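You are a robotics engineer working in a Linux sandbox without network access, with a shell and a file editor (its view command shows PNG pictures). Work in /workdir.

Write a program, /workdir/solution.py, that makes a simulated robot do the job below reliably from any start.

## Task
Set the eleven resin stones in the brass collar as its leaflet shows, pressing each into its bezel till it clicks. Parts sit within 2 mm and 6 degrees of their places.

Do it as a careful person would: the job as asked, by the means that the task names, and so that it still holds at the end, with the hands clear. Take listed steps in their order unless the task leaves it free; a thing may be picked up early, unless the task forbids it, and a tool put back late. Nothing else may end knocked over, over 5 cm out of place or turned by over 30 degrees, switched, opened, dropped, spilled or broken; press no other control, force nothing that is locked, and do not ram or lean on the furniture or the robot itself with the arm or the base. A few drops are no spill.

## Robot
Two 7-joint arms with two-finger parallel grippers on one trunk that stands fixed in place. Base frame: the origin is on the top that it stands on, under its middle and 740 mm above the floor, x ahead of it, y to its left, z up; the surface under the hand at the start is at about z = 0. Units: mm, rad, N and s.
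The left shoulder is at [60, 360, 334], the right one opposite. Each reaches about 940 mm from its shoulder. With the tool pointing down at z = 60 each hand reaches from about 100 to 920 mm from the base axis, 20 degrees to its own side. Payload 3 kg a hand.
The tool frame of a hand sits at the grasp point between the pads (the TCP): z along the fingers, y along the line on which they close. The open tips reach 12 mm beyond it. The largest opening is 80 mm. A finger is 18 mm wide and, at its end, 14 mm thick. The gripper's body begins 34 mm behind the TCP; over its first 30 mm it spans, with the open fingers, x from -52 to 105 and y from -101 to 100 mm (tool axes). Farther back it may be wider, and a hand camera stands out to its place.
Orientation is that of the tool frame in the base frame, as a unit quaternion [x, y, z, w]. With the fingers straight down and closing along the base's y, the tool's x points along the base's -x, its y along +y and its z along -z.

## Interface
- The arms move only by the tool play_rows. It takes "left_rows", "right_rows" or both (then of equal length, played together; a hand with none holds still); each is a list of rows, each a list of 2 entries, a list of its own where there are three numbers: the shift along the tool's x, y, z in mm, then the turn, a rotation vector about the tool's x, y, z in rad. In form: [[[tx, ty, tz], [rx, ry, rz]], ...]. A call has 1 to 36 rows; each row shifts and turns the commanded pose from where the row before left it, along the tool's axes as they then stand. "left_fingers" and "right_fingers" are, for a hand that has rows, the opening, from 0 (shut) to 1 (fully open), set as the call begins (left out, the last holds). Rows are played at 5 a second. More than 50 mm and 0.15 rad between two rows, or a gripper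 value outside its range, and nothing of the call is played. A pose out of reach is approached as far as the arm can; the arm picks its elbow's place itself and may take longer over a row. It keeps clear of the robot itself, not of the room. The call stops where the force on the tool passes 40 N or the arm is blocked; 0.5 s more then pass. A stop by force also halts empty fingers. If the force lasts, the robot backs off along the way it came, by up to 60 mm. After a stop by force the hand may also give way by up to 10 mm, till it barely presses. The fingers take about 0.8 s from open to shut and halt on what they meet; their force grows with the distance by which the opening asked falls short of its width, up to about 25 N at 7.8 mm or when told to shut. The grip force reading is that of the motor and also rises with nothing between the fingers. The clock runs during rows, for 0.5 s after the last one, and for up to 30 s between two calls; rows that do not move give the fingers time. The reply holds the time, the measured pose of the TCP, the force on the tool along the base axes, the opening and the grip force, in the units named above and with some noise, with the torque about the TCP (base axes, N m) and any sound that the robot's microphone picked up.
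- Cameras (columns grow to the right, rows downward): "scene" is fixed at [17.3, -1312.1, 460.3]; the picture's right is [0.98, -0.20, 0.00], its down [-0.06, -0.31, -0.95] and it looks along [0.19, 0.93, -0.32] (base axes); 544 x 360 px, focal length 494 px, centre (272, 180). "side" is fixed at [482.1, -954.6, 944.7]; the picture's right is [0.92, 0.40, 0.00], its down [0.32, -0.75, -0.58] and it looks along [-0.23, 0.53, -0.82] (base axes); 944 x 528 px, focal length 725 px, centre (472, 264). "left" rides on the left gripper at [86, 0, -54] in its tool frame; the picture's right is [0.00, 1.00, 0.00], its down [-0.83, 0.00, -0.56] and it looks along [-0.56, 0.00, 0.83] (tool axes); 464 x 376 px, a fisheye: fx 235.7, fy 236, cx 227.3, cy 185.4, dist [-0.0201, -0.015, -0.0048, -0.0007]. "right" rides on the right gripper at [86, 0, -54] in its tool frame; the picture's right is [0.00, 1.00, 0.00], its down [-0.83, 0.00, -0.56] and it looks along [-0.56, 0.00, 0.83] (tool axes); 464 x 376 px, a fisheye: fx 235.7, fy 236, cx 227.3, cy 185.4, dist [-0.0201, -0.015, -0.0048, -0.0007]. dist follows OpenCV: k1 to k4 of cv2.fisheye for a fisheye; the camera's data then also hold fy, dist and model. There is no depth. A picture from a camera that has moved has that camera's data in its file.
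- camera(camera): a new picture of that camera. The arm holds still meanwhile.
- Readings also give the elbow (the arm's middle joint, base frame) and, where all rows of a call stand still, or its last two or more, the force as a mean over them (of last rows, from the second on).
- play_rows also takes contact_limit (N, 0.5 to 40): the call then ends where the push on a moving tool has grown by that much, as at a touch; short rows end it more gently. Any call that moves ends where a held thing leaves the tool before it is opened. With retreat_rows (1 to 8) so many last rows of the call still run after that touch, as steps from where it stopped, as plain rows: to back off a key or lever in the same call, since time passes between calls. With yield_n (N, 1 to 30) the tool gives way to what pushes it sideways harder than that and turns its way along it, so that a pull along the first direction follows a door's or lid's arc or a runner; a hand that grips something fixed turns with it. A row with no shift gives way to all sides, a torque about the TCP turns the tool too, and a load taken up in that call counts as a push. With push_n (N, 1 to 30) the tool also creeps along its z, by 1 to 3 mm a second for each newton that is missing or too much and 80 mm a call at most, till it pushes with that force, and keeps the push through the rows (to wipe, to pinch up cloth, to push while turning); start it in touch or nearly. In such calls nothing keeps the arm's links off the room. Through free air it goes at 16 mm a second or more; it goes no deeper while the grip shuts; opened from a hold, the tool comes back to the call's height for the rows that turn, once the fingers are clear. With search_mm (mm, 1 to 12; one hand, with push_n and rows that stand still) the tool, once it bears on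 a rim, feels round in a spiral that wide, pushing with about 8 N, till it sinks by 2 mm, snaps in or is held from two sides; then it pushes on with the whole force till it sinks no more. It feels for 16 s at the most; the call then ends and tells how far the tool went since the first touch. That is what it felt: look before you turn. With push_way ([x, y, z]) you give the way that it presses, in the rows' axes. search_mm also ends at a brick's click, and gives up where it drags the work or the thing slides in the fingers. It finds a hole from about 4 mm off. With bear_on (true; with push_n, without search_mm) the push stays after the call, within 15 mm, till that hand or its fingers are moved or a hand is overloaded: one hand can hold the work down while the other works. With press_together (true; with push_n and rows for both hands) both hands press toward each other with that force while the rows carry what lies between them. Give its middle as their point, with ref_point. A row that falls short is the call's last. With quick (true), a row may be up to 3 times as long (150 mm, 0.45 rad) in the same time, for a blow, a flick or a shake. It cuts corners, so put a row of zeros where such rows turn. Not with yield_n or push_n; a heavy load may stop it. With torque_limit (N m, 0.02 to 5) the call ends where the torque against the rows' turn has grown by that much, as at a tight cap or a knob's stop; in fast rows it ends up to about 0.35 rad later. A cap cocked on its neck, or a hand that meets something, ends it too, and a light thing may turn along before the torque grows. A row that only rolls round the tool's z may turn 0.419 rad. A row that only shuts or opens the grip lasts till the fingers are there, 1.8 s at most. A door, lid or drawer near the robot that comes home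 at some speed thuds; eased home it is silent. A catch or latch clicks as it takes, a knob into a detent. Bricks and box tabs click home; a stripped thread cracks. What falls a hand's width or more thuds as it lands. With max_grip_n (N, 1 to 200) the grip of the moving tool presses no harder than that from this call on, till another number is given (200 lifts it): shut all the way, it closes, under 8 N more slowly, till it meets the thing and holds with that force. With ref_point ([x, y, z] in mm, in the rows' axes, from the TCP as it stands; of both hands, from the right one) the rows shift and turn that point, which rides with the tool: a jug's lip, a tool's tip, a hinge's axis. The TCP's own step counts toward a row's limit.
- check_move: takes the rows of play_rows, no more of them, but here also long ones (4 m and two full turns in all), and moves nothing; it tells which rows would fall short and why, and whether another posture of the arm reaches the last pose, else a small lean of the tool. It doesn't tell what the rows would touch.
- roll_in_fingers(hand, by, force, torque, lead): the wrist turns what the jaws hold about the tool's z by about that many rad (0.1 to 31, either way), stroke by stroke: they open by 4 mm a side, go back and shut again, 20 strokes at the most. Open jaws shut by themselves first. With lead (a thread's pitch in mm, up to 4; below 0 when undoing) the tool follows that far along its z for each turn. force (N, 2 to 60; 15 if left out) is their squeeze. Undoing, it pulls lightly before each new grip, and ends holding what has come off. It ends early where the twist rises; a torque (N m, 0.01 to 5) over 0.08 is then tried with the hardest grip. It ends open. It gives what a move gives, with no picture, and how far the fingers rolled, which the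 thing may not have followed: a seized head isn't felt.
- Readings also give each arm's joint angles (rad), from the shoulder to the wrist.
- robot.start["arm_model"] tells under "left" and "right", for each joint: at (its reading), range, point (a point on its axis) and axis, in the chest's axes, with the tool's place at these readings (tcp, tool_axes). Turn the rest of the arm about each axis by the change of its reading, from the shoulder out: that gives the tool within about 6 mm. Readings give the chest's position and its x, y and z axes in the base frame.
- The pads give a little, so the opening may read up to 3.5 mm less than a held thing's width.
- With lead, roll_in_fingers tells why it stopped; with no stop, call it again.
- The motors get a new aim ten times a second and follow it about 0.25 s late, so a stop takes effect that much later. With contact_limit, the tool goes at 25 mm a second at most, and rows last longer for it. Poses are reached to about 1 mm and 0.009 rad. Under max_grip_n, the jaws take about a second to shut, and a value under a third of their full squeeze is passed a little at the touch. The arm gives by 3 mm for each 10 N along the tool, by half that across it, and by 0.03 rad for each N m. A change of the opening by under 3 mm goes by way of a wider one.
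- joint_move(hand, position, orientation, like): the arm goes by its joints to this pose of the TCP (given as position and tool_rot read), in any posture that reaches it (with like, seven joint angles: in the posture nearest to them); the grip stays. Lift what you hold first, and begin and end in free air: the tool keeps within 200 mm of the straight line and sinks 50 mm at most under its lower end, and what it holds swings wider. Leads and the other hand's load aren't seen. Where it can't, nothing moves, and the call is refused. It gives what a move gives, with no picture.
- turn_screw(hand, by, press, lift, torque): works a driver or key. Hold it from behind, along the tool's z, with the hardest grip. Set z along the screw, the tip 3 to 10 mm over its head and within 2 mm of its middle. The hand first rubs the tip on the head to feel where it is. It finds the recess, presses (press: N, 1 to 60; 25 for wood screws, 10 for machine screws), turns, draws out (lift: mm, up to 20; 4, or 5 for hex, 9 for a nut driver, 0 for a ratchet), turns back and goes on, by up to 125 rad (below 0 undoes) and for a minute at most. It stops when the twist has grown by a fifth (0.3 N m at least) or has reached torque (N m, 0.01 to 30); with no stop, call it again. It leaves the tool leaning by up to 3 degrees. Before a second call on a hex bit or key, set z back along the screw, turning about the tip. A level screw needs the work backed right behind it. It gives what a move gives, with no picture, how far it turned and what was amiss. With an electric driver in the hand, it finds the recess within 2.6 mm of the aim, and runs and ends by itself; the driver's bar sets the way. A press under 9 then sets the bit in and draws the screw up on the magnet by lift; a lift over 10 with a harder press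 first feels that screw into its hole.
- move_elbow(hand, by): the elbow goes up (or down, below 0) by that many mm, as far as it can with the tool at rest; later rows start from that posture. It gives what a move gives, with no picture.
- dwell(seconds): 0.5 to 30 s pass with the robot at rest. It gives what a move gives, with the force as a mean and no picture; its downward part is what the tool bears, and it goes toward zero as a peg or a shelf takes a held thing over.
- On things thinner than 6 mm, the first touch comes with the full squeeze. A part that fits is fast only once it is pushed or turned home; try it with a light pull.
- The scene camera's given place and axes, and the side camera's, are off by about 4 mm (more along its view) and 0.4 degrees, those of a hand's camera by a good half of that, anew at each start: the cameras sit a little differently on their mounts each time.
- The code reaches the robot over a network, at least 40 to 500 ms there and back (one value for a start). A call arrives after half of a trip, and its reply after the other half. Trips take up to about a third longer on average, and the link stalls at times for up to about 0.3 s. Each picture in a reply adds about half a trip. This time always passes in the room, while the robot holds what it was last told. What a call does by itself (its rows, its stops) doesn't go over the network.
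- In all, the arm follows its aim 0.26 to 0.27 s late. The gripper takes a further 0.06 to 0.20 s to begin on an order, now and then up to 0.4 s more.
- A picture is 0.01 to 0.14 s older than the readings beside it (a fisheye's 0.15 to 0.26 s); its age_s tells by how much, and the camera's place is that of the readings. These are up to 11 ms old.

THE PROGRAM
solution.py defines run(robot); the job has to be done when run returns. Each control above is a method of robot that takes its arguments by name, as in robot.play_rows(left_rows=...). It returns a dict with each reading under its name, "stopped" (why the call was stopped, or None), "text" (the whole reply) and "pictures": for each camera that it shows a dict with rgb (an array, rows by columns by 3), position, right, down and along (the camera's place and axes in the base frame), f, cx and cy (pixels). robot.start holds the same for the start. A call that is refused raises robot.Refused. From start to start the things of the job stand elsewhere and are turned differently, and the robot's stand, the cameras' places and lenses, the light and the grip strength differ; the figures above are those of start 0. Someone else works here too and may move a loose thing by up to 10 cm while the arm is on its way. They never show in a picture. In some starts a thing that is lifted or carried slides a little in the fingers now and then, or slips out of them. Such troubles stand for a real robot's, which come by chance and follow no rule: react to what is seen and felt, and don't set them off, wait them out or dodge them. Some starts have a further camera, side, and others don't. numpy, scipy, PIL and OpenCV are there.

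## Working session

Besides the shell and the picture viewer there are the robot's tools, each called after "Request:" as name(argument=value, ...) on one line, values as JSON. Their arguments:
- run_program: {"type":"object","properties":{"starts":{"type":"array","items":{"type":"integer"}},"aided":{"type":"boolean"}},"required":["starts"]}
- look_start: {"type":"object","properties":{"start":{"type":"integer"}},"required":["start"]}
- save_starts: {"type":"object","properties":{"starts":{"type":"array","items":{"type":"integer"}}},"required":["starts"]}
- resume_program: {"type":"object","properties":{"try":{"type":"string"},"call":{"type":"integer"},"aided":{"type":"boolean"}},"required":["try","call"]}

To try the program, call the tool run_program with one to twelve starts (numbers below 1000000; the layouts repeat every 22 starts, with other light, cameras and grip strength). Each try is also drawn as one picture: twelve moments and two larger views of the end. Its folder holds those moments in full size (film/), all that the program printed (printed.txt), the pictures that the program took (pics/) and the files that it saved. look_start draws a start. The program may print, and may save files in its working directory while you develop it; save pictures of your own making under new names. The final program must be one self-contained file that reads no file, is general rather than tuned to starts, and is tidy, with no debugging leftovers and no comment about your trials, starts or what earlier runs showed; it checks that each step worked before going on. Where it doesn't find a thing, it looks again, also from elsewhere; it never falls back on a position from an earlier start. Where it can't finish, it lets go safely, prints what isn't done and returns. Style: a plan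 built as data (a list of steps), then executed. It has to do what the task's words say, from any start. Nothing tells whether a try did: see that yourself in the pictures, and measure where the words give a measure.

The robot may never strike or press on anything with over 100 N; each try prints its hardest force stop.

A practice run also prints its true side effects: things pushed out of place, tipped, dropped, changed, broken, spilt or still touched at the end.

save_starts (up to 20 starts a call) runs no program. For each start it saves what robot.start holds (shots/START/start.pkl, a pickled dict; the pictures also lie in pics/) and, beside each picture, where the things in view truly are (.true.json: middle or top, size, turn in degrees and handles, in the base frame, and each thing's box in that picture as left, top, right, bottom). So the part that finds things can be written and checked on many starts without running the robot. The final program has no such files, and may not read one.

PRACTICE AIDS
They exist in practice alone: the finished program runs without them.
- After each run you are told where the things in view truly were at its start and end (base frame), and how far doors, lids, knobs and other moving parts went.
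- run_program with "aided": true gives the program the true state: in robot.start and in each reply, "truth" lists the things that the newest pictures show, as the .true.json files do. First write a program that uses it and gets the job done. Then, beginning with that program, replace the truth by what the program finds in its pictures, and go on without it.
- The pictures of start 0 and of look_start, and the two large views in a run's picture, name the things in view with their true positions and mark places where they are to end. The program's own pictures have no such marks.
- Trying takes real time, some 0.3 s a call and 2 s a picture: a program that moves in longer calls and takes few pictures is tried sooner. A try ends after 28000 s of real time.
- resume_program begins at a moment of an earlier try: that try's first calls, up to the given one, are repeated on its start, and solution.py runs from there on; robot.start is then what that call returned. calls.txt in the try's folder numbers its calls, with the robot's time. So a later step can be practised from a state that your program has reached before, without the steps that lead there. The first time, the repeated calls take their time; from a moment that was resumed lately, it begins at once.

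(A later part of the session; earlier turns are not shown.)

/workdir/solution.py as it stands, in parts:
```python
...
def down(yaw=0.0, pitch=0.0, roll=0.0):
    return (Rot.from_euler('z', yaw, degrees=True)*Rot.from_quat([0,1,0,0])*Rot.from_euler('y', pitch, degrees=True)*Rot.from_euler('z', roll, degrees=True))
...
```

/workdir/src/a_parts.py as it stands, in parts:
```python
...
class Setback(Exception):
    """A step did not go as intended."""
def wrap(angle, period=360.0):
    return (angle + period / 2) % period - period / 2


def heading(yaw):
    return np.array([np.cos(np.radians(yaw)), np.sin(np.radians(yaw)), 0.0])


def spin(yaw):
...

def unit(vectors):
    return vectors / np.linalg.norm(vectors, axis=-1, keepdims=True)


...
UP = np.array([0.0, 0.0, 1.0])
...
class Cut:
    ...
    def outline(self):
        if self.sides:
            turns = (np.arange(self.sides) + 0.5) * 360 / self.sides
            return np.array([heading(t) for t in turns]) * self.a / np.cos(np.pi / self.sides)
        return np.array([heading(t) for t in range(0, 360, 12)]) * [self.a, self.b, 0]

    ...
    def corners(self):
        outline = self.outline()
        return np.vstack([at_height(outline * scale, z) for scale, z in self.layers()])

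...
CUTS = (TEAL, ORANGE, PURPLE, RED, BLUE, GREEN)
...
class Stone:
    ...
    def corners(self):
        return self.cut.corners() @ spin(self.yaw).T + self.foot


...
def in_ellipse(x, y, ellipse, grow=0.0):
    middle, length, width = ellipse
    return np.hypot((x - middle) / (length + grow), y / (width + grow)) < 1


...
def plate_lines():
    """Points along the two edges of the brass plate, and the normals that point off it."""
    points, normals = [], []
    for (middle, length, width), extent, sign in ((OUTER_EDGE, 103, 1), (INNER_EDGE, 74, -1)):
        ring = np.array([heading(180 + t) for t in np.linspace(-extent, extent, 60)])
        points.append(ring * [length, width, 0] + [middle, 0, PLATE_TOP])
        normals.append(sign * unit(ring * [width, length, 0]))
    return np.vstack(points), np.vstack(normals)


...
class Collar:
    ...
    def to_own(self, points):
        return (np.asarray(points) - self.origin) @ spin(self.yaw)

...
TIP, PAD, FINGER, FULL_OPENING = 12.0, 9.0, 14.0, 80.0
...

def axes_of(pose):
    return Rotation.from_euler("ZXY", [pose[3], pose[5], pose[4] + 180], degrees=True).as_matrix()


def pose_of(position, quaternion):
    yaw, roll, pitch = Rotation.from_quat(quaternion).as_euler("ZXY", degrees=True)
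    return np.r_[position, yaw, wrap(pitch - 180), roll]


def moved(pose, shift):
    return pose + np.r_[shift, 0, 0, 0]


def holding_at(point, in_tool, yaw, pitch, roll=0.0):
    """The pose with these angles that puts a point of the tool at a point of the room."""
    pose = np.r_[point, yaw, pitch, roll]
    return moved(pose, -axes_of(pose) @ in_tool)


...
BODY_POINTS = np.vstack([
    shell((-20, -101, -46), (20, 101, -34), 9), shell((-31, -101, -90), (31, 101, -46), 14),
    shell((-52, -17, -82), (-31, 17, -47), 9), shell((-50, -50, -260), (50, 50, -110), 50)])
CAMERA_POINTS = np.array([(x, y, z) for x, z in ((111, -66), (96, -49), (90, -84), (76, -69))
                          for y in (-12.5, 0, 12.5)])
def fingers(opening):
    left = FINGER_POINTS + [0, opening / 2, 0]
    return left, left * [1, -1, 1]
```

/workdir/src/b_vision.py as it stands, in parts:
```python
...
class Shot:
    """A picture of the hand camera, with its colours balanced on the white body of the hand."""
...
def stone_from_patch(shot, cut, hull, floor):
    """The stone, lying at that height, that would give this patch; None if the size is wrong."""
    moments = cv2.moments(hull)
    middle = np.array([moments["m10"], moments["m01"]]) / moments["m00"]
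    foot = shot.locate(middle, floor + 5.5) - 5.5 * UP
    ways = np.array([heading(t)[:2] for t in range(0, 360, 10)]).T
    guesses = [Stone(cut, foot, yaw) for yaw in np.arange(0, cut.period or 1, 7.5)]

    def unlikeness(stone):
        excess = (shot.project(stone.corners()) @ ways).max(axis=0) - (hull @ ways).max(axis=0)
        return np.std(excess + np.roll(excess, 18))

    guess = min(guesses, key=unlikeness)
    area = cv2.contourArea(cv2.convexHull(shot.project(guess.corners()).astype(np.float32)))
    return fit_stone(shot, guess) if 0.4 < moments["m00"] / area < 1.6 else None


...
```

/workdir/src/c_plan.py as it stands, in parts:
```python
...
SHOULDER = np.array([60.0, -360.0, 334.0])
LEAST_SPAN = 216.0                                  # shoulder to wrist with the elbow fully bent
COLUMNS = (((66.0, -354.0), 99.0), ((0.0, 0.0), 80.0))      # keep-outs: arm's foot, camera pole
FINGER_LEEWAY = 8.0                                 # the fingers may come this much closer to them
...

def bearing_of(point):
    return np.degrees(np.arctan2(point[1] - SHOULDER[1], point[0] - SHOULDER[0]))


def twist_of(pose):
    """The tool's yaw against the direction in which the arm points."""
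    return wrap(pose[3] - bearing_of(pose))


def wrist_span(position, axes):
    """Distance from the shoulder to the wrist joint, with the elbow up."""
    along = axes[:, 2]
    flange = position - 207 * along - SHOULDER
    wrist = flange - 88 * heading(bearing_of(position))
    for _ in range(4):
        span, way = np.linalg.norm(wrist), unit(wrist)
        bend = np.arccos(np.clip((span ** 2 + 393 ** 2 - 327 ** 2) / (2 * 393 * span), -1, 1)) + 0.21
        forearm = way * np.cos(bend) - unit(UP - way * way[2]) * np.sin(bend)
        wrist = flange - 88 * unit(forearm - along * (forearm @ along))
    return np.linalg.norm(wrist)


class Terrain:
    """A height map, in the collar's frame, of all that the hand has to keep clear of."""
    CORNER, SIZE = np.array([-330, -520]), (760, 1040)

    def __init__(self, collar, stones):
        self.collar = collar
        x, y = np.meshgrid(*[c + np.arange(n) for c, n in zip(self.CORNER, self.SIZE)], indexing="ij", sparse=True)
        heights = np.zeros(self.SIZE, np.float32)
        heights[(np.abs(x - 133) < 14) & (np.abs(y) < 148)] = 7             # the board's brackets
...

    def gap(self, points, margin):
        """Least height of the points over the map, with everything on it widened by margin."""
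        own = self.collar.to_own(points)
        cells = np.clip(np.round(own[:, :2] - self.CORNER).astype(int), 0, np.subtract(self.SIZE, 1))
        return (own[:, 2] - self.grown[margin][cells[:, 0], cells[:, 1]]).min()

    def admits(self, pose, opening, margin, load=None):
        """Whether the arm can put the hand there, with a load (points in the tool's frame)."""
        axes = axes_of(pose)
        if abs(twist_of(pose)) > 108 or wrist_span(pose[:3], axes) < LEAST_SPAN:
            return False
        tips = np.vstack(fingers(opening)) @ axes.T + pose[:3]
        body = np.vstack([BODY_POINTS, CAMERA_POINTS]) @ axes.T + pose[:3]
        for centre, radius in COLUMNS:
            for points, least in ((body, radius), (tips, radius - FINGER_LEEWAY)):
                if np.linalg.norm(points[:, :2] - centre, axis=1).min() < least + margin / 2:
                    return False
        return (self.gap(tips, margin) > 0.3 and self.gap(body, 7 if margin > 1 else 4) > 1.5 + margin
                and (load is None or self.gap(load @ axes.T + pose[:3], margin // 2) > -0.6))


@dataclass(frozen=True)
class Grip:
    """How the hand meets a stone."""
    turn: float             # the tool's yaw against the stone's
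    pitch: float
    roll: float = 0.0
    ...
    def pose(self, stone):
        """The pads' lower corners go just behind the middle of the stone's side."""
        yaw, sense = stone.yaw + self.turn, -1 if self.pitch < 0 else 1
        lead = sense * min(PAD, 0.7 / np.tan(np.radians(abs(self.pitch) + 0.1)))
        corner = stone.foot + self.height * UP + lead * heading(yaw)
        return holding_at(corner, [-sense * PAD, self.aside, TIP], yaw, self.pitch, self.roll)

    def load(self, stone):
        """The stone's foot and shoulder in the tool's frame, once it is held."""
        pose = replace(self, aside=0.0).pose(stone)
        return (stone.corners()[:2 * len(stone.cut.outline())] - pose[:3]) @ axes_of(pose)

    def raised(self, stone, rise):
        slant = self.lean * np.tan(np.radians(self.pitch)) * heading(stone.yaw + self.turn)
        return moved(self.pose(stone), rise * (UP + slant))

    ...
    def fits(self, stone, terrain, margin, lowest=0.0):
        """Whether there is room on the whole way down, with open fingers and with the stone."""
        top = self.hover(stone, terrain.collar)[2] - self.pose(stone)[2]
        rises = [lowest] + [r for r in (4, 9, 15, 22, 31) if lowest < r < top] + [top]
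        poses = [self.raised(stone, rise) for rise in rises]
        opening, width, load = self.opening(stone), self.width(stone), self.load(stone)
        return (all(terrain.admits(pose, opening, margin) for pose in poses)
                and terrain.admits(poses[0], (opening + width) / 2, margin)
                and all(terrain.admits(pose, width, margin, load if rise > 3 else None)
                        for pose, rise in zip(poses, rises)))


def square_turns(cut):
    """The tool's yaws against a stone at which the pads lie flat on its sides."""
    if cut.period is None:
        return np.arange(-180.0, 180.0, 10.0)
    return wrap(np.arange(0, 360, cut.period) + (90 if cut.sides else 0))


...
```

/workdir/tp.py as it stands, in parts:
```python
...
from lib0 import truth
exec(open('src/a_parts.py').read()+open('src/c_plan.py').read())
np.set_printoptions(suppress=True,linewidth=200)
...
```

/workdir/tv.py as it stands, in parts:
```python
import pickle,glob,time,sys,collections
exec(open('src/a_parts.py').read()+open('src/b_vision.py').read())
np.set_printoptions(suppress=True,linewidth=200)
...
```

```bash
cd /workdir && python - <<'EOF'
import re
s=open('src/a_parts.py').read()
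s=s.replace('''def heading(yaw):
    return np.array([np.cos(np.radians(yaw)), np.sin(np.radians(yaw)), 0.0])
''','''def heading(yaw):
    yaw = np.radians(yaw)
    return np.stack([np.cos(yaw), np.sin(yaw), 0 * yaw], axis=-1)
''')
s=s.replace('''def unit(vectors):''','''def length(vectors):
    return np.linalg.norm(vectors, axis=-1)


def unit(vectors):''').replace("return vectors / np.linalg.norm(vectors, axis=-1, keepdims=True)","return vectors / length(vectors)[..., None]")
s=s.replace('''def axes_of(pose):
    return Rotation.from_euler("ZXY", [pose[3], pose[5], pose[4] + 180], degrees=True).as_matrix()
''','''def axes_of(pose):
    return Rotation.from_euler("ZXY", pose[..., [3, 5, 4]] + [0, 0, 180], degrees=True).as_matrix()
''')
s=s.replace('''def holding_at(point, in_tool, yaw, pitch, roll=0.0):
    """The pose with these angles that puts a point of the tool at a point of the room."""
    pose = np.r_[point, yaw, pitch, roll]
    return moved(pose, -axes_of(pose) @ in_tool)
''','''def placing(in_tool, point, angles):
    """The pose with these angles that puts a point of the tool at a point of the room."""
    pose = np.insert(np.array(angles, float), [0, 0, 0], 0.0, axis=-1)
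    pose[..., :3] = point - axes_of(pose) @ in_tool
    return pose
''')
s=s.replace('''    middle, length, width = ellipse
    return np.hypot((x - middle) / (length + grow), y / (width + grow)) < 1''','''    middle, a, b = ellipse
    return np.hypot((x - middle) / (a + grow), y / (b + grow)) < 1''')
s=s.replace("for (middle, length, width), extent, sign in","for (middle, a, b), extent, sign in").replace("ring * [length, width, 0]","ring * [a, b, 0]").replace("ring * [width, length, 0]","ring * [b, a, 0]")
s=s.replace("np.array([heading(t) for t in turns])","heading(turns)").replace("np.array([heading(t) for t in range(0, 360, 12)])","heading(np.arange(0, 360, 12))").replace("np.array([heading(180 + t) for t in np.linspace(-extent, extent, 60)])","heading(180 + np.linspace(-extent, extent, 60))")
open('src/a_parts.py','w').write(s)
s=open('src/b_vision.py').read()
s=s.replace("np.array([heading(t)[:2] for t in range(0, 360, 10)]).T","heading(np.arange(0, 360, 10))[:, :2].T")
open('src/b_vision.py','w').write(s)
s=open('src/c_plan.py').read()
a=s.index('def bearing_of'); b=s.index('class Terrain')
s=s[:a]+'''def bearing_of(point):
    return np.degrees(np.arctan2(point[..., 1] - SHOULDER[1], point[..., 0] - SHOULDER[0]))


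def twist_of(pose):
    """The tool's yaw against the direction in which the arm points."""
    return wrap(pose[..., 3] - bearing_of(pose))


def wrist_spans(poses, along):
    """Distances from the shoulder to the wrist joint, with the elbow up."""
    flange = poses[:, :3] - 207 * along - SHOULDER
    wrist = flange - 88 * heading(bearing_of(poses))
    for _ in range(4):
        span, way = length(wrist)[:, None], unit(wrist)
        bend = np.arccos(np.clip((span ** 2 + 393 ** 2 - 327 ** 2) / (2 * 393 * span), -1, 1)) + 0.21
        forearm = way * np.cos(bend) - unit(UP - way * way[:, 2:]) * np.sin(bend)
        wrist = flange - 88 * unit(forearm - along * (forearm * along).sum(axis=1)[:, None])
    return length(wrist)


'''+s[b:]
a=s.index('    def gap(self'); b=s.index('@dataclass(frozen=True)\nclass Grip')
s=s[:a]+'''    def gap(self, points, margin):
        """Least height of the points over the map, with everything on it widened by margin."""
        own = self.collar.to_own(points)
        cells = np.clip(np.round(own[..., :2] - self.CORNER).astype(int), 0, np.subtract(self.SIZE, 1))
        return (own[..., 2] - self.grown[margin][cells[..., 0], cells[..., 1]]).min(axis=-1)

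    def admitted(self, poses, opening, margin, load=None):
        """At which of the poses there is room for the hand and its load (in the tool's frame)."""
        axes = axes_of(poses)
        good = (np.abs(twist_of(poses)) < MOST_TWIST) & (wrist_spans(poses, axes[:, :, 2]) > LEAST_SPAN)
        parts = [(np.vstack(fingers(opening)), FINGER_LEEWAY, margin, 0.3),
                 (np.vstack([BODY_POINTS, CAMERA_POINTS]), 0.0, 7 if margin > 2 else 4, 1.5 + margin / 2)]
        if load is not None:
            parts.append((load, 30.0, margin // 2, -0.6))
        for own, leeway, widening, least in parts:
            for batch in np.array_split(np.flatnonzero(good), 1 + good.sum() // 500):
                points = own @ axes[batch].transpose(0, 2, 1) + poses[batch, None, :3]
                room = np.min([length(points[..., :2] - at).min(axis=1) - r for at, r in COLUMNS], axis=0)
                good[batch] = (room + leeway > margin / 2) & (self.gap(points, widening) > least)
        return good

    def admits(self, poses, opening, margin, load=None):
        return self.admitted(np.atleast_2d(poses), opening, margin, load).all()


'''+s[b:]
s=s.replace("LEAST_SPAN = 216.0 ","MOST_TWIST = 108.0\nLEAST_SPAN = 216.0 ")
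s=s.replace("return holding_at(corner, [-sense * PAD, self.aside, TIP], yaw, self.pitch, self.roll)","return placing([-sense * PAD, self.aside, TIP], corner, (yaw, self.pitch, self.roll))")
a=s.index('        poses = [self.raised(stone, rise) for rise in rises]'); b=s.index('def square_turns')
s=s[:a]+'''        poses = np.array([self.raised(stone, rise) for rise in rises])
        opening, width = self.opening(stone), self.width(stone)
        return (terrain.admits(poses, opening, margin)
                and all(terrain.admits(poses[0], o, margin) for o in (width, (opening + width) / 2))
                and terrain.admits(poses[1:], width, margin, self.load(stone)))


'''+s[b:]
open('src/c_plan.py','w').write(s)
EOF
cat > src/d_arm.py <<'EOF'


# The arm ------------------------------------------------------------------------------------

REST = [[0.0, 0.0, 0.0], [0.0, 0.0, 0.0]]
MOST_ROWS = 36


def line(start, end, step):
    """Poses from start to end, at most step apart, turning the way that the wrist allows."""
    change = end - start
    change[3] = bearing_of(end) + twist_of(end) - bearing_of(start) - twist_of(start)
    count = int(max(length(change[:3]) / step, np.abs(change[3:]).sum() / 8)) + 1
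    return start + np.linspace(0, 1, count + 1)[:, None] * change


def chain(poses, step):
    legs = [line(a, b, step)[1:] for a, b in zip(poses, poses[1:])]
    return np.vstack([poses[0]] + legs)


def rows_along(poses):
    back = axes_of(poses[:-1]).transpose(0, 2, 1)
    shifts = back @ np.diff(poses[:, :3], axis=0)[..., None]
    turns = Rotation.from_matrix(back @ axes_of(poses[1:])).as_rotvec()
    return np.stack([shifts[..., 0], turns], axis=1).tolist()


class Arm:
    """The right arm. Every move is reckoned from the pose that was last measured."""

    def __init__(self, robot):
        self.robot, self.reading = robot, dict(robot.start)
        self.mount = np.zeros(6)
        self.clicks = 0

    @property
    def pose(self):
        return pose_of(self.reading["right_position"], self.reading["right_tool_rot"])

    @property
    def gap(self):
        return self.reading["right_finger_gap"]

    def note(self, reply):
        """Keep a reply's readings; returns why the call was stopped, if it was."""
        self.reading.update(reply)
        self.clicks += "snap" in str(reply.get("heard"))
        return reply.get("stopped")

    def play(self, rows, opening=None, **options):
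        if opening is not None:
            options["right_fingers"] = float(np.clip(opening / FULL_OPENING, 0, 1))
        for first in range(0, len(rows), MOST_ROWS):
            stop = self.note(self.robot.play_rows(right_rows=rows[first:first + MOST_ROWS], **options))
            if stop:
                return stop
        return None

    def reaches(self, *poses):
        rows = rows_along(chain([self.pose, *poses], 45))
        coarse = rows if len(rows) <= MOST_ROWS else rows_along(np.array([self.pose, *poses]))
        return "fall short" not in self.robot.check_move(right_rows=coarse)["text"]

    def go(self, *poses, step=35.0, opening=None):
        """Move through free air."""
        stop = self.play(rows_along(chain([self.pose, *poses], step)) + [REST], opening)
        miss = length(self.pose[:3] - poses[-1][:3])
        if stop or miss > 10:
            raise Setback(f"the arm stopped {miss:.0f} mm short ({stop})")

    def settle(self, pose, tolerance=0.45):
        """Work off the small error that friction leaves."""
        for _ in range(4):
            miss = pose - self.pose
            if np.abs(miss[:3]).max() < tolerance and np.abs(wrap(miss[3:])).max() < 2 * tolerance:
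                return
            self.go(pose)

    def feel(self, pose, limit=4.0, step=0.8):
        """Creep towards a pose; True if the hand touched something on the way."""
        return bool(self.play(rows_along(line(self.pose, pose, step)), contact_limit=limit))

    def pushing(self, force):
        """Options that make a call push straight down."""
        return {"push_n": force, "push_way": (-UP @ axes_of(self.pose)).tolist()}

    def set_fingers(self, opening):
        self.play([REST] * 4, opening)

    def shot(self):
        self.play([REST])
        picture = self.robot.camera(camera="right")["pictures"]["right"]
        return Shot(picture, self.pose, self.gap, self.mount)

    def park_left(self, *points):
        pose = pose_of(self.reading["left_position"], self.reading["left_tool_rot"])
        for point in points:
            count = int(length(point - pose[:3]) / 40) + 1
            shift = (point - pose[:3]) @ axes_of(pose) / count
            self.note(self.robot.play_rows(left_rows=[[shift.tolist(), REST[1]]] * count))
            pose[:3] = point
EOF
cat > src/z_dev.py <<'EOF'


# ---- development harness
import pickle as _pickle, re as _re, time as _time, traceback as _tb
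_LOG = []; _PICS = []; _TRUTH = {}
np.set_printoptions(suppress=True, linewidth=200, precision=1)
def dbg(*a):
    _LOG.append(" ".join(f"{x:.2f}" if isinstance(x, float) else str(x) for x in a))
class _Proxy:
    def __init__(s, robot):
        s.r = robot; s.start = robot.start; s.Refused = robot.Refused; s.n = 0; s.last = dict(robot.start)
    def __getattr__(s, name):
        def call(**kw):
            s.n += 1
            try: r = getattr(s.r, name)(**kw)
            except s.r.Refused as e:
                _LOG.append(f"  #{s.n} {name} REFUSED {e}"); raise
            k = {a.replace("right_", ""): (len(v) if a.endswith("rows") else round(v, 2) if isinstance(v, float) else v) for a, v in kw.items() if a not in ("push_way", "position", "orientation", "like", "hand")}
            t = " ".join(f"{a}={v}" for a, v in k.items())
            if name == "camera":
                p = dict(r["pictures"][kw["camera"]]); p.update(tcp=s.last["right_position"], quat=s.last["right_tool_rot"], gap=s.last["right_finger_gap"], truth=r.get("truth"), call=s.n)
                _PICS.append(p); _LOG.append(f"  #{s.n} picture {len(_PICS) - 1}"); _TRUTH["now"] = r.get("truth")
            elif name == "check_move":
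                if "fall short" in r["text"]: _LOG.append(f"  #{s.n} check {r['text'][:200]}")
            else:
                s.last.update(r)
                extra = [l[:130] for l in r["text"].split("\n") if not _re.match(r"(left_|right_|chest|clock|right joints|left joints|stops so far|hardest press)", l)]
                _LOG.append(f"  #{s.n} {t} t{r['clock']:.0f} {pose_of(r['right_position'], r['right_tool_rot'])} F{np.array(r.get('right_mean force', r['right_wrist_force']))} g{r['right_finger_gap']} q3 {r['right_joint angles'][2]:.1f} {' | '.join(extra)}")
            return r
        return call
_run = run
def run(robot):
    t0 = _time.time()
    try: _run(_Proxy(robot))
    except Exception:
        _LOG.append(_tb.format_exc()); print(_tb.format_exc()[-600:])
    finally:
        _LOG.append(f"real time {_time.time() - t0:.0f}")
        open("log.txt", "w").write("\n".join(_LOG) + "\n"); _pickle.dump(_PICS, open("pics.pkl", "wb"))
EOF
cat > exp2.py <<'EOF'

def true_stones():
    out=[]
    for t in _TRUTH["now"]:
        if t['name'].endswith('stone'):
            cut=[c for c in CUTS if c.name in t['name']][0]
            out.append(Stone(cut,np.array(t['centre'])-[0,0,6],t['yaw']+(90 if cut.name in('teal','purple','green') else 0)))
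    return out
def run(robot):
    arm=Arm(robot); p=np.array(robot.start['left_position'])
    arm.park_left(np.array([p[0],p[1]+30,400]),np.array([570,260,420.]))
    high=np.array([385,-300,300,0,25,0.])
    arm.note(robot.joint_move(hand='right',position=high[:3].tolist(),orientation=Rotation.from_matrix(axes_of(high)).as_quat().tolist(),like=[0.2,-0.2,0,2.0,0.0,1.0,0.2]))
    dbg(arm.reading['right_joint angles'])
    arm.shot(); S=true_stones(); dbg([(s.cut.name,s.foot) for s in S])
    collar=Collar(np.array([301,-390,0.]),0); done=set()
    for s in S:
        if s.cut.name in done or s.cut.name in('purple','green'): continue
        T=Terrain(collar,[q for q in S if q is not s])
        found=None
        for side,tw,d in itertools.product((1,-1),(0,30,-30),(0,90,-90,180)):
            ang=(bearing_of(s.foot)+tw,37,-3*side); pt=[-PAD,side*54,TIP]
            a=placing(pt,s.foot+UP*s.cut.height,ang); b=moved(a,30*heading(d))
            if T.admits(line(a,b,5),80,2) and T.gap(s.corners()+30*heading(d),4)>-.5 and T.gap(s.corners()+15*heading(d),4)>-.5: found=(a,b); break
        if not found: continue
        done.add(s.cut.name); dbg('DRAG',s.cut.name,s.foot,side,tw,d)
        arm.go(moved(arm.pose,UP*max(0,90-arm.pose[2])),moved(a,70*UP),moved(a,8*UP),opening=80); arm.settle(moved(a,4*UP)); arm.shot()
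        dbg('touch',arm.feel(moved(a,-4*UP),2.0,0.5),arm.pose-a)
        arm.play([REST]*5,**arm.pushing(3.0))
        for k in range(3):
            arm.play(rows_along(line(arm.pose,moved(arm.pose,10*heading(d)),2)),**arm.pushing(3.0))
            arm.shot(); n=min(true_stones(),key=lambda q:length(q.foot-s.foot)); dbg('   hand',(arm.pose-a)[:3],'stone',n.foot-s.foot)
        arm.go(moved(arm.pose,30*UP)); arm.shot(); n=min(true_stones(),key=lambda q:length(q.foot-s.foot)); dbg('   end stone',n.foot-s.foot)
EOF
cat src/a_parts.py src/b_vision.py src/c_plan.py src/d_arm.py exp2.py src/z_dev.py > solution.py; python -c "import solution"
```

```text
(no output)
```

Request:
run_program(starts=[28], aided=true)

```text
start 28: the program ran to its end; ended at 61 s after 47 calls; force stops 0; side effects: none; picture: runs/012_start28/film.png
truly, at the start (base frame, mm): oval teal stone middle [362.0, -638.0, 6.0], turned -40.0 degrees; square orange stone middle [147.0, -230.0, 6.0], turned -84.0 degrees; square orange stone middle [309.0, -591.0, 6.0], turned -143.0 degrees; oval purple stone middle [334.0, -541.0, 6.0], turned -53.0 degrees; oval purple stone middle [248.0, -216.0, 6.0], turned -170.0 degrees; round red stone middle [205.0, -519.0, 6.0], turned -114.0 degrees; round red stone middle [402.0, -192.0, 6.0], turned -74.0 degrees; round blue stone middle [180.0, -349.0, 6.0], turned -100.0 degrees; round blue stone middle [179.0, -578.0, 6.0], turned -110.0 degrees; six-sided green stone middle [354.0, -236.0, 6.0], turned -63.0 degrees; six-sided green stone middle [290.0, -163.0, 6.0], turned -51.0 degrees; vial stopper middle [95.0, -814.0, 9.0], turned 90.0 degrees; orange bead vial middle [170.0, -785.0, 23.0], turned -90.0 degrees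; vial stopper middle [95.0, -870.0, 9.0], turned 90.0 degrees; green bead vial middle [170.0, -845.0, 23.0], turned -90.0 degrees; teal bead vial middle [230.0, -785.0, 23.0], turned -90.0 degrees
truly, at the end (base frame, mm): oval teal stone middle [362.0, -610.0, 6.0], turned -41.0 degrees; square orange stone middle [178.0, -230.0, 6.0], turned -84.0 degrees; square orange stone middle [309.0, -591.0, 6.0], turned -143.0 degrees; oval purple stone middle [334.0, -541.0, 6.0], turned -53.0 degrees; oval purple stone middle [248.0, -216.0, 6.0], turned -170.0 degrees; round red stone middle [205.0, -519.0, 6.0], turned -114.0 degrees; round red stone middle [402.0, -192.0, 6.0], turned -74.0 degrees; round blue stone middle [180.0, -349.0, 6.0], turned -100.0 degrees; round blue stone middle [179.0, -578.0, 6.0], turned -110.0 degrees; six-sided green stone middle [354.0, -236.0, 6.0], turned -63.0 degrees; six-sided green stone middle [290.0, -163.0, 6.0], turned -51.0 degrees; brass collar middle [358.0, -390.0, 23.0], turned -90.0 degrees; loom leaflet middle [614.0, 205.0, 133.0], turned -90.0 degrees; loom cheek middle [206.0, -14.0, 26.0], turned -94.0 degrees; comb bar middle [365.0, -50.0, 10.0], turned -90.0 degrees; loom cheek middle [264.0, -14.0, 26.0], turned -86.0 degrees
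Traceback (most recent call last):
  File "solution.py", line 843, in run
    try: _run(_Proxy(robot))
         ~~~~^^^^^^^^^^^^^^^
  File "solution.py", line 803, in run
    arm.go(moved(arm.pose,UP*max(0,90-arm.pose[2])),moved(a,70*UP),moved(a,8*UP),opening=80); arm.settle(moved(a,4*UP)); arm.shot()
    ~~~~~~^^^^^^^^^^^^^^^^^^^^^^^^^^^^^^^^^^^^^^^^^^^^^^^^^^^^^^^^^^^^^^^^^^^^^^^^^^^^^^^^^^
  File "solution.py", line 744, in go
    raise Setback(f"the arm stopped {miss:.0f} mm short ({stop})")
<run_path>.Setback: the arm stopped 199 mm short (None)
```

```bash
cd /workdir && cut -c1-260 runs/012_start28/log.txt
```

```text
  #1 left_rows=4 t2 [  68.7 -779.7  264.7   -0.     0.     0. ] F[0.2 0.3 0.2] g79.9 q3 -0.0 
  #2 left_rows=8 t4 [  68.6 -779.8  264.6   -0.     0.     0. ] F[ 0.  -0.8  0.3] g79.9 q3 -0.0 
  #3  t8 [ 384.9 -299.1  300.2    0.2   25.1   -0.2] F[-0.5  0.6 -0.4] g79.9 q3 0.2 
[-0.099, -0.363, 0.236, 2.484, 0.124, 1.45, 0.059]
  #4 rows=1 t8 [ 385.1 -299.4  300.1   -0.    25.     0. ] F[-0.1 -0.1 -0. ] g79.9 q3 0.2 
  #5 picture 0
[('teal', array([ 362., -638.,    0.])), ('orange', array([ 147., -230.,    0.])), ('orange', array([ 309., -591.,    0.])), ('purple', array([ 334., -541.,    0.])), ('purple', array([ 248., -216.,    0.])), ('red', array([ 205., -519.,    0.])), ('red', arra
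DRAG teal [ 362. -638.    0.] -1 0 90
  #6 rows=15 fingers=1.0 t13 [ 398.3 -602.1   37.7  -42.7   37.     3.1] F[ 0.1  0.3 -1.5] g79.9 q3 -0.1 
  #7 rows=2 t14 [ 398.4 -598.6   35.6  -42.7   37.     3.1] F[ 0.  -0.5  1.1] g79.9 q3 -0.1 
  #8 rows=2 t15 [ 398.6 -598.8   34.6  -42.7   37.     3.1] F[-0.4  1.2 -0.6] g79.9 q3 -0.1 
  #9 rows=2 t16 [ 397.  -598.1   34.7  -42.7   37.     3.1] F[-0.1 -0.1  0.4] g79.9 q3 -0.1 
  #10 rows=2 t17 [ 397.4 -599.2   34.6  -42.6   37.1    2.7] F[-0.3 -0.8  0.7] g79.9 q3 -0.1 
  #11 rows=1 t17 [ 397.4 -599.2   34.6  -42.6   37.1    2.7] F[0.1 0.2 0.1] g79.9 q3 -0.1 
  #12 picture 1
  #13 rows=16 contact_limit=2.0 t21 [ 397.8 -598.    29.9  -42.6   37.1    2.7] F[0.3 0.4 0.4] g79.9 q3 -0.1 stopped in row 14 (right hand): the force on the tool changed by as much as was asked; the commanded pose now lies on the row's li
touch True [-0.2  0.9 -0.9  0.1  0.1 -0.3]
  #14 rows=5 push_n=3.0 t23 [ 397.9 -598.1   29.7  -42.6   37.     2.5] F[-0.2  0.5  2.2] g79.9 q3 -0.1 
  #15 rows=6 push_n=3.0 t24 [ 398.6 -588.5   29.7  -42.5   37.1    2.4] F[-0.1 -1.1  4. ] g79.9 q3 -0.1 
  #16 rows=1 t25 [ 398.6 -588.4   29.7  -42.5   37.1    2.4] F[-0.3 -0.9  3.5] g79.9 q3 -0.1 
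  #17 picture 2
   hand [ 0.6 10.5 -1.1] stone [ 1. 10.  0.]
  #18 rows=6 push_n=3.0 t27 [ 397.7 -579.    29.4  -42.5   37.2    2.6] F[-0.6 -1.8  3.4] g79.9 q3 -0.1 
  #19 rows=1 t28 [ 397.5 -578.5   29.4  -42.4   37.1    2.6] F[ 0.3 -1.2  3. ] g79.9 q3 -0.1 
  #20 picture 3
   hand [-0.5 20.4 -1.4] stone [ 0. 18.  0.]
  #21 rows=6 push_n=3.0 t30 [ 397.4 -568.8   29.5  -42.5   37.2    2.6] F[ 0.4 -0.9  2.8] g79.9 q3 -0.1 
  #22 rows=1 t31 [ 397.4 -568.8   29.5  -42.5   37.2    2.6] F[ 0.  -1.1  2.9] g79.9 q3 -0.1 
  #23 picture 4
   hand [-0.6 30.1 -1.3] stone [ 0. 28.  0.]
  #24 rows=2 t32 [ 396.3 -567.2   58.9  -42.6   37.1    2.9] F[-0.3  0.2  1.4] g79.9 q3 -0.1 
  #25 rows=1 t32 [ 396.2 -567.4   58.7  -42.6   37.1    2.9] F[0.1 0.3 0.1] g79.9 q3 -0.1 
  #26 picture 5
   end stone [ 0. 28.  0.]
DRAG orange [ 147. -230.    0.] 1 30 0
  #27 rows=21 fingers=1.0 t38 [ 202.5 -235.5   38.    86.3   36.9   -3.4] F[ 0.4 -0.6 -0.1] g79.9 q3 0.5 
  #28 rows=2 t39 [ 199.3 -233.2   34.7   86.3   36.9   -2.8] F[0.5 0.9 0.1] g79.9 q3 0.5 
  #29 rows=2 t40 [ 198.9 -234.6   33.6   86.3   36.9   -2.8] F[-0.2  0.4 -0.2] g79.9 q3 0.5 
  #30 rows=2 t41 [ 200.3 -233.1   33.4   85.9   37.4   -3.2] F[0.4 0.  0.2] g79.9 q3 0.5 
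  #31 rows=1 t42 [ 200.3 -233.1   33.4   85.8   37.5   -3. ] F[0.  0.1 0. ] g79.9 q3 0.5 
  #32 picture 6
  #33 rows=16 contact_limit=2.0 t45 [ 200.6 -232.7   30.    85.9   36.9   -3.2] F[0.5 0.6 0.4] g79.9 q3 0.5 stopped in row 11 (right hand): the force on the tool changed by as much as was asked; the commanded pose now lies on the row's li
touch True [ 0.6  0.8  0.2 -0.3 -0.1 -0.2]
  #34 rows=5 push_n=3.0 t46 [ 201.5 -232.9   29.6   86.4   37.1   -2.9] F[-0.1 -0.3  2.7] g79.9 q3 0.5 
  #35 rows=6 push_n=3.0 t48 [ 211.  -233.1   29.8   86.4   37.    -3. ] F[-0.6 -0.2  2.6] g79.9 q3 0.5 
  #36 rows=1 t49 [ 211.  -233.1   29.9   86.4   37.    -3.2] F[-0.   0.1  1.5] g79.9 q3 0.5 
  #37 picture 7
   hand [11.   0.4  0.1] stone [10.  0.  0.]
  #38 rows=6 push_n=3.0 t51 [ 221.2 -233.1   29.7   86.4   37.    -3.1] F[-0.1 -1.2  1.4] g79.9 q3 0.5 
  #39 rows=1 t51 [ 221.2 -233.1   29.8   86.4   37.    -3.1] F[-0.1 -0.5  1.2] g79.9 q3 0.5 
  #40 picture 8
   hand [21.2  0.4 -0. ] stone [20.  0.  0.]
  #41 rows=6 push_n=3.0 t53 [ 231.8 -233.    29.5   86.4   37.1   -2.8] F[-1.8  0.8  4. ] g79.9 q3 0.5 
  #42 rows=1 t54 [ 231.9 -233.    29.5   86.4   37.1   -2.8] F[-1.4 -0.2  4.3] g79.9 q3 0.5 
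  #43 picture 9
   hand [31.9  0.5 -0.3] stone [31.  0.  0.]
  #44 rows=2 t55 [ 232.6 -234.8   58.8   86.1   37.    -3.3] F[-0.1  0.1 -0.1] g79.9 q3 0.5 
  #45 rows=1 t56 [ 232.6 -234.7   58.7   86.1   37.    -3.3] F[ 0.4  0.1 -0.2] g79.9 q3 0.5 
  #46 picture 10
   end stone [31.  0.  0.]
DRAG red [ 205. -519.    0.] 1 0 90
  #47 rows=21 fingers=1.0 t61 [ 202.4 -367.4   96.    30.    37.    -3. ] F[ 0.6  0.2 -0.7] g79.9 q3 -1.4 right hand out of reach, approached as far as the arm can: row 9 (row 9: the arm would meet the robot's body; short by 17.0 mm and
Traceback (most recent call last):
  File "solution.py", line 843, in run
    try: _run(_Proxy(robot))
         ~~~~^^^^^^^^^^^^^^^
  File "solution.py", line 803, in run
    arm.go(moved(arm.pose,UP*max(0,90-arm.pose[2])),moved(a,70*UP),moved(a,8*UP),opening=80); arm.settle(moved(a,4*UP)); arm.shot()
    ~~~~~~^^^^^^^^^^^^^^^^^^^^^^^^^^^^^^^^^^^^^^^^^^^^^^^^^^^^^^^^^^^^^^^^^^^^^^^^^^^^^^^^^^
  File "solution.py", line 744, in go
    raise Setback(f"the arm stopped {miss:.0f} mm short ({stop})")
<run_path>.Setback: the arm stopped 199 mm short (None)

real time 36
```

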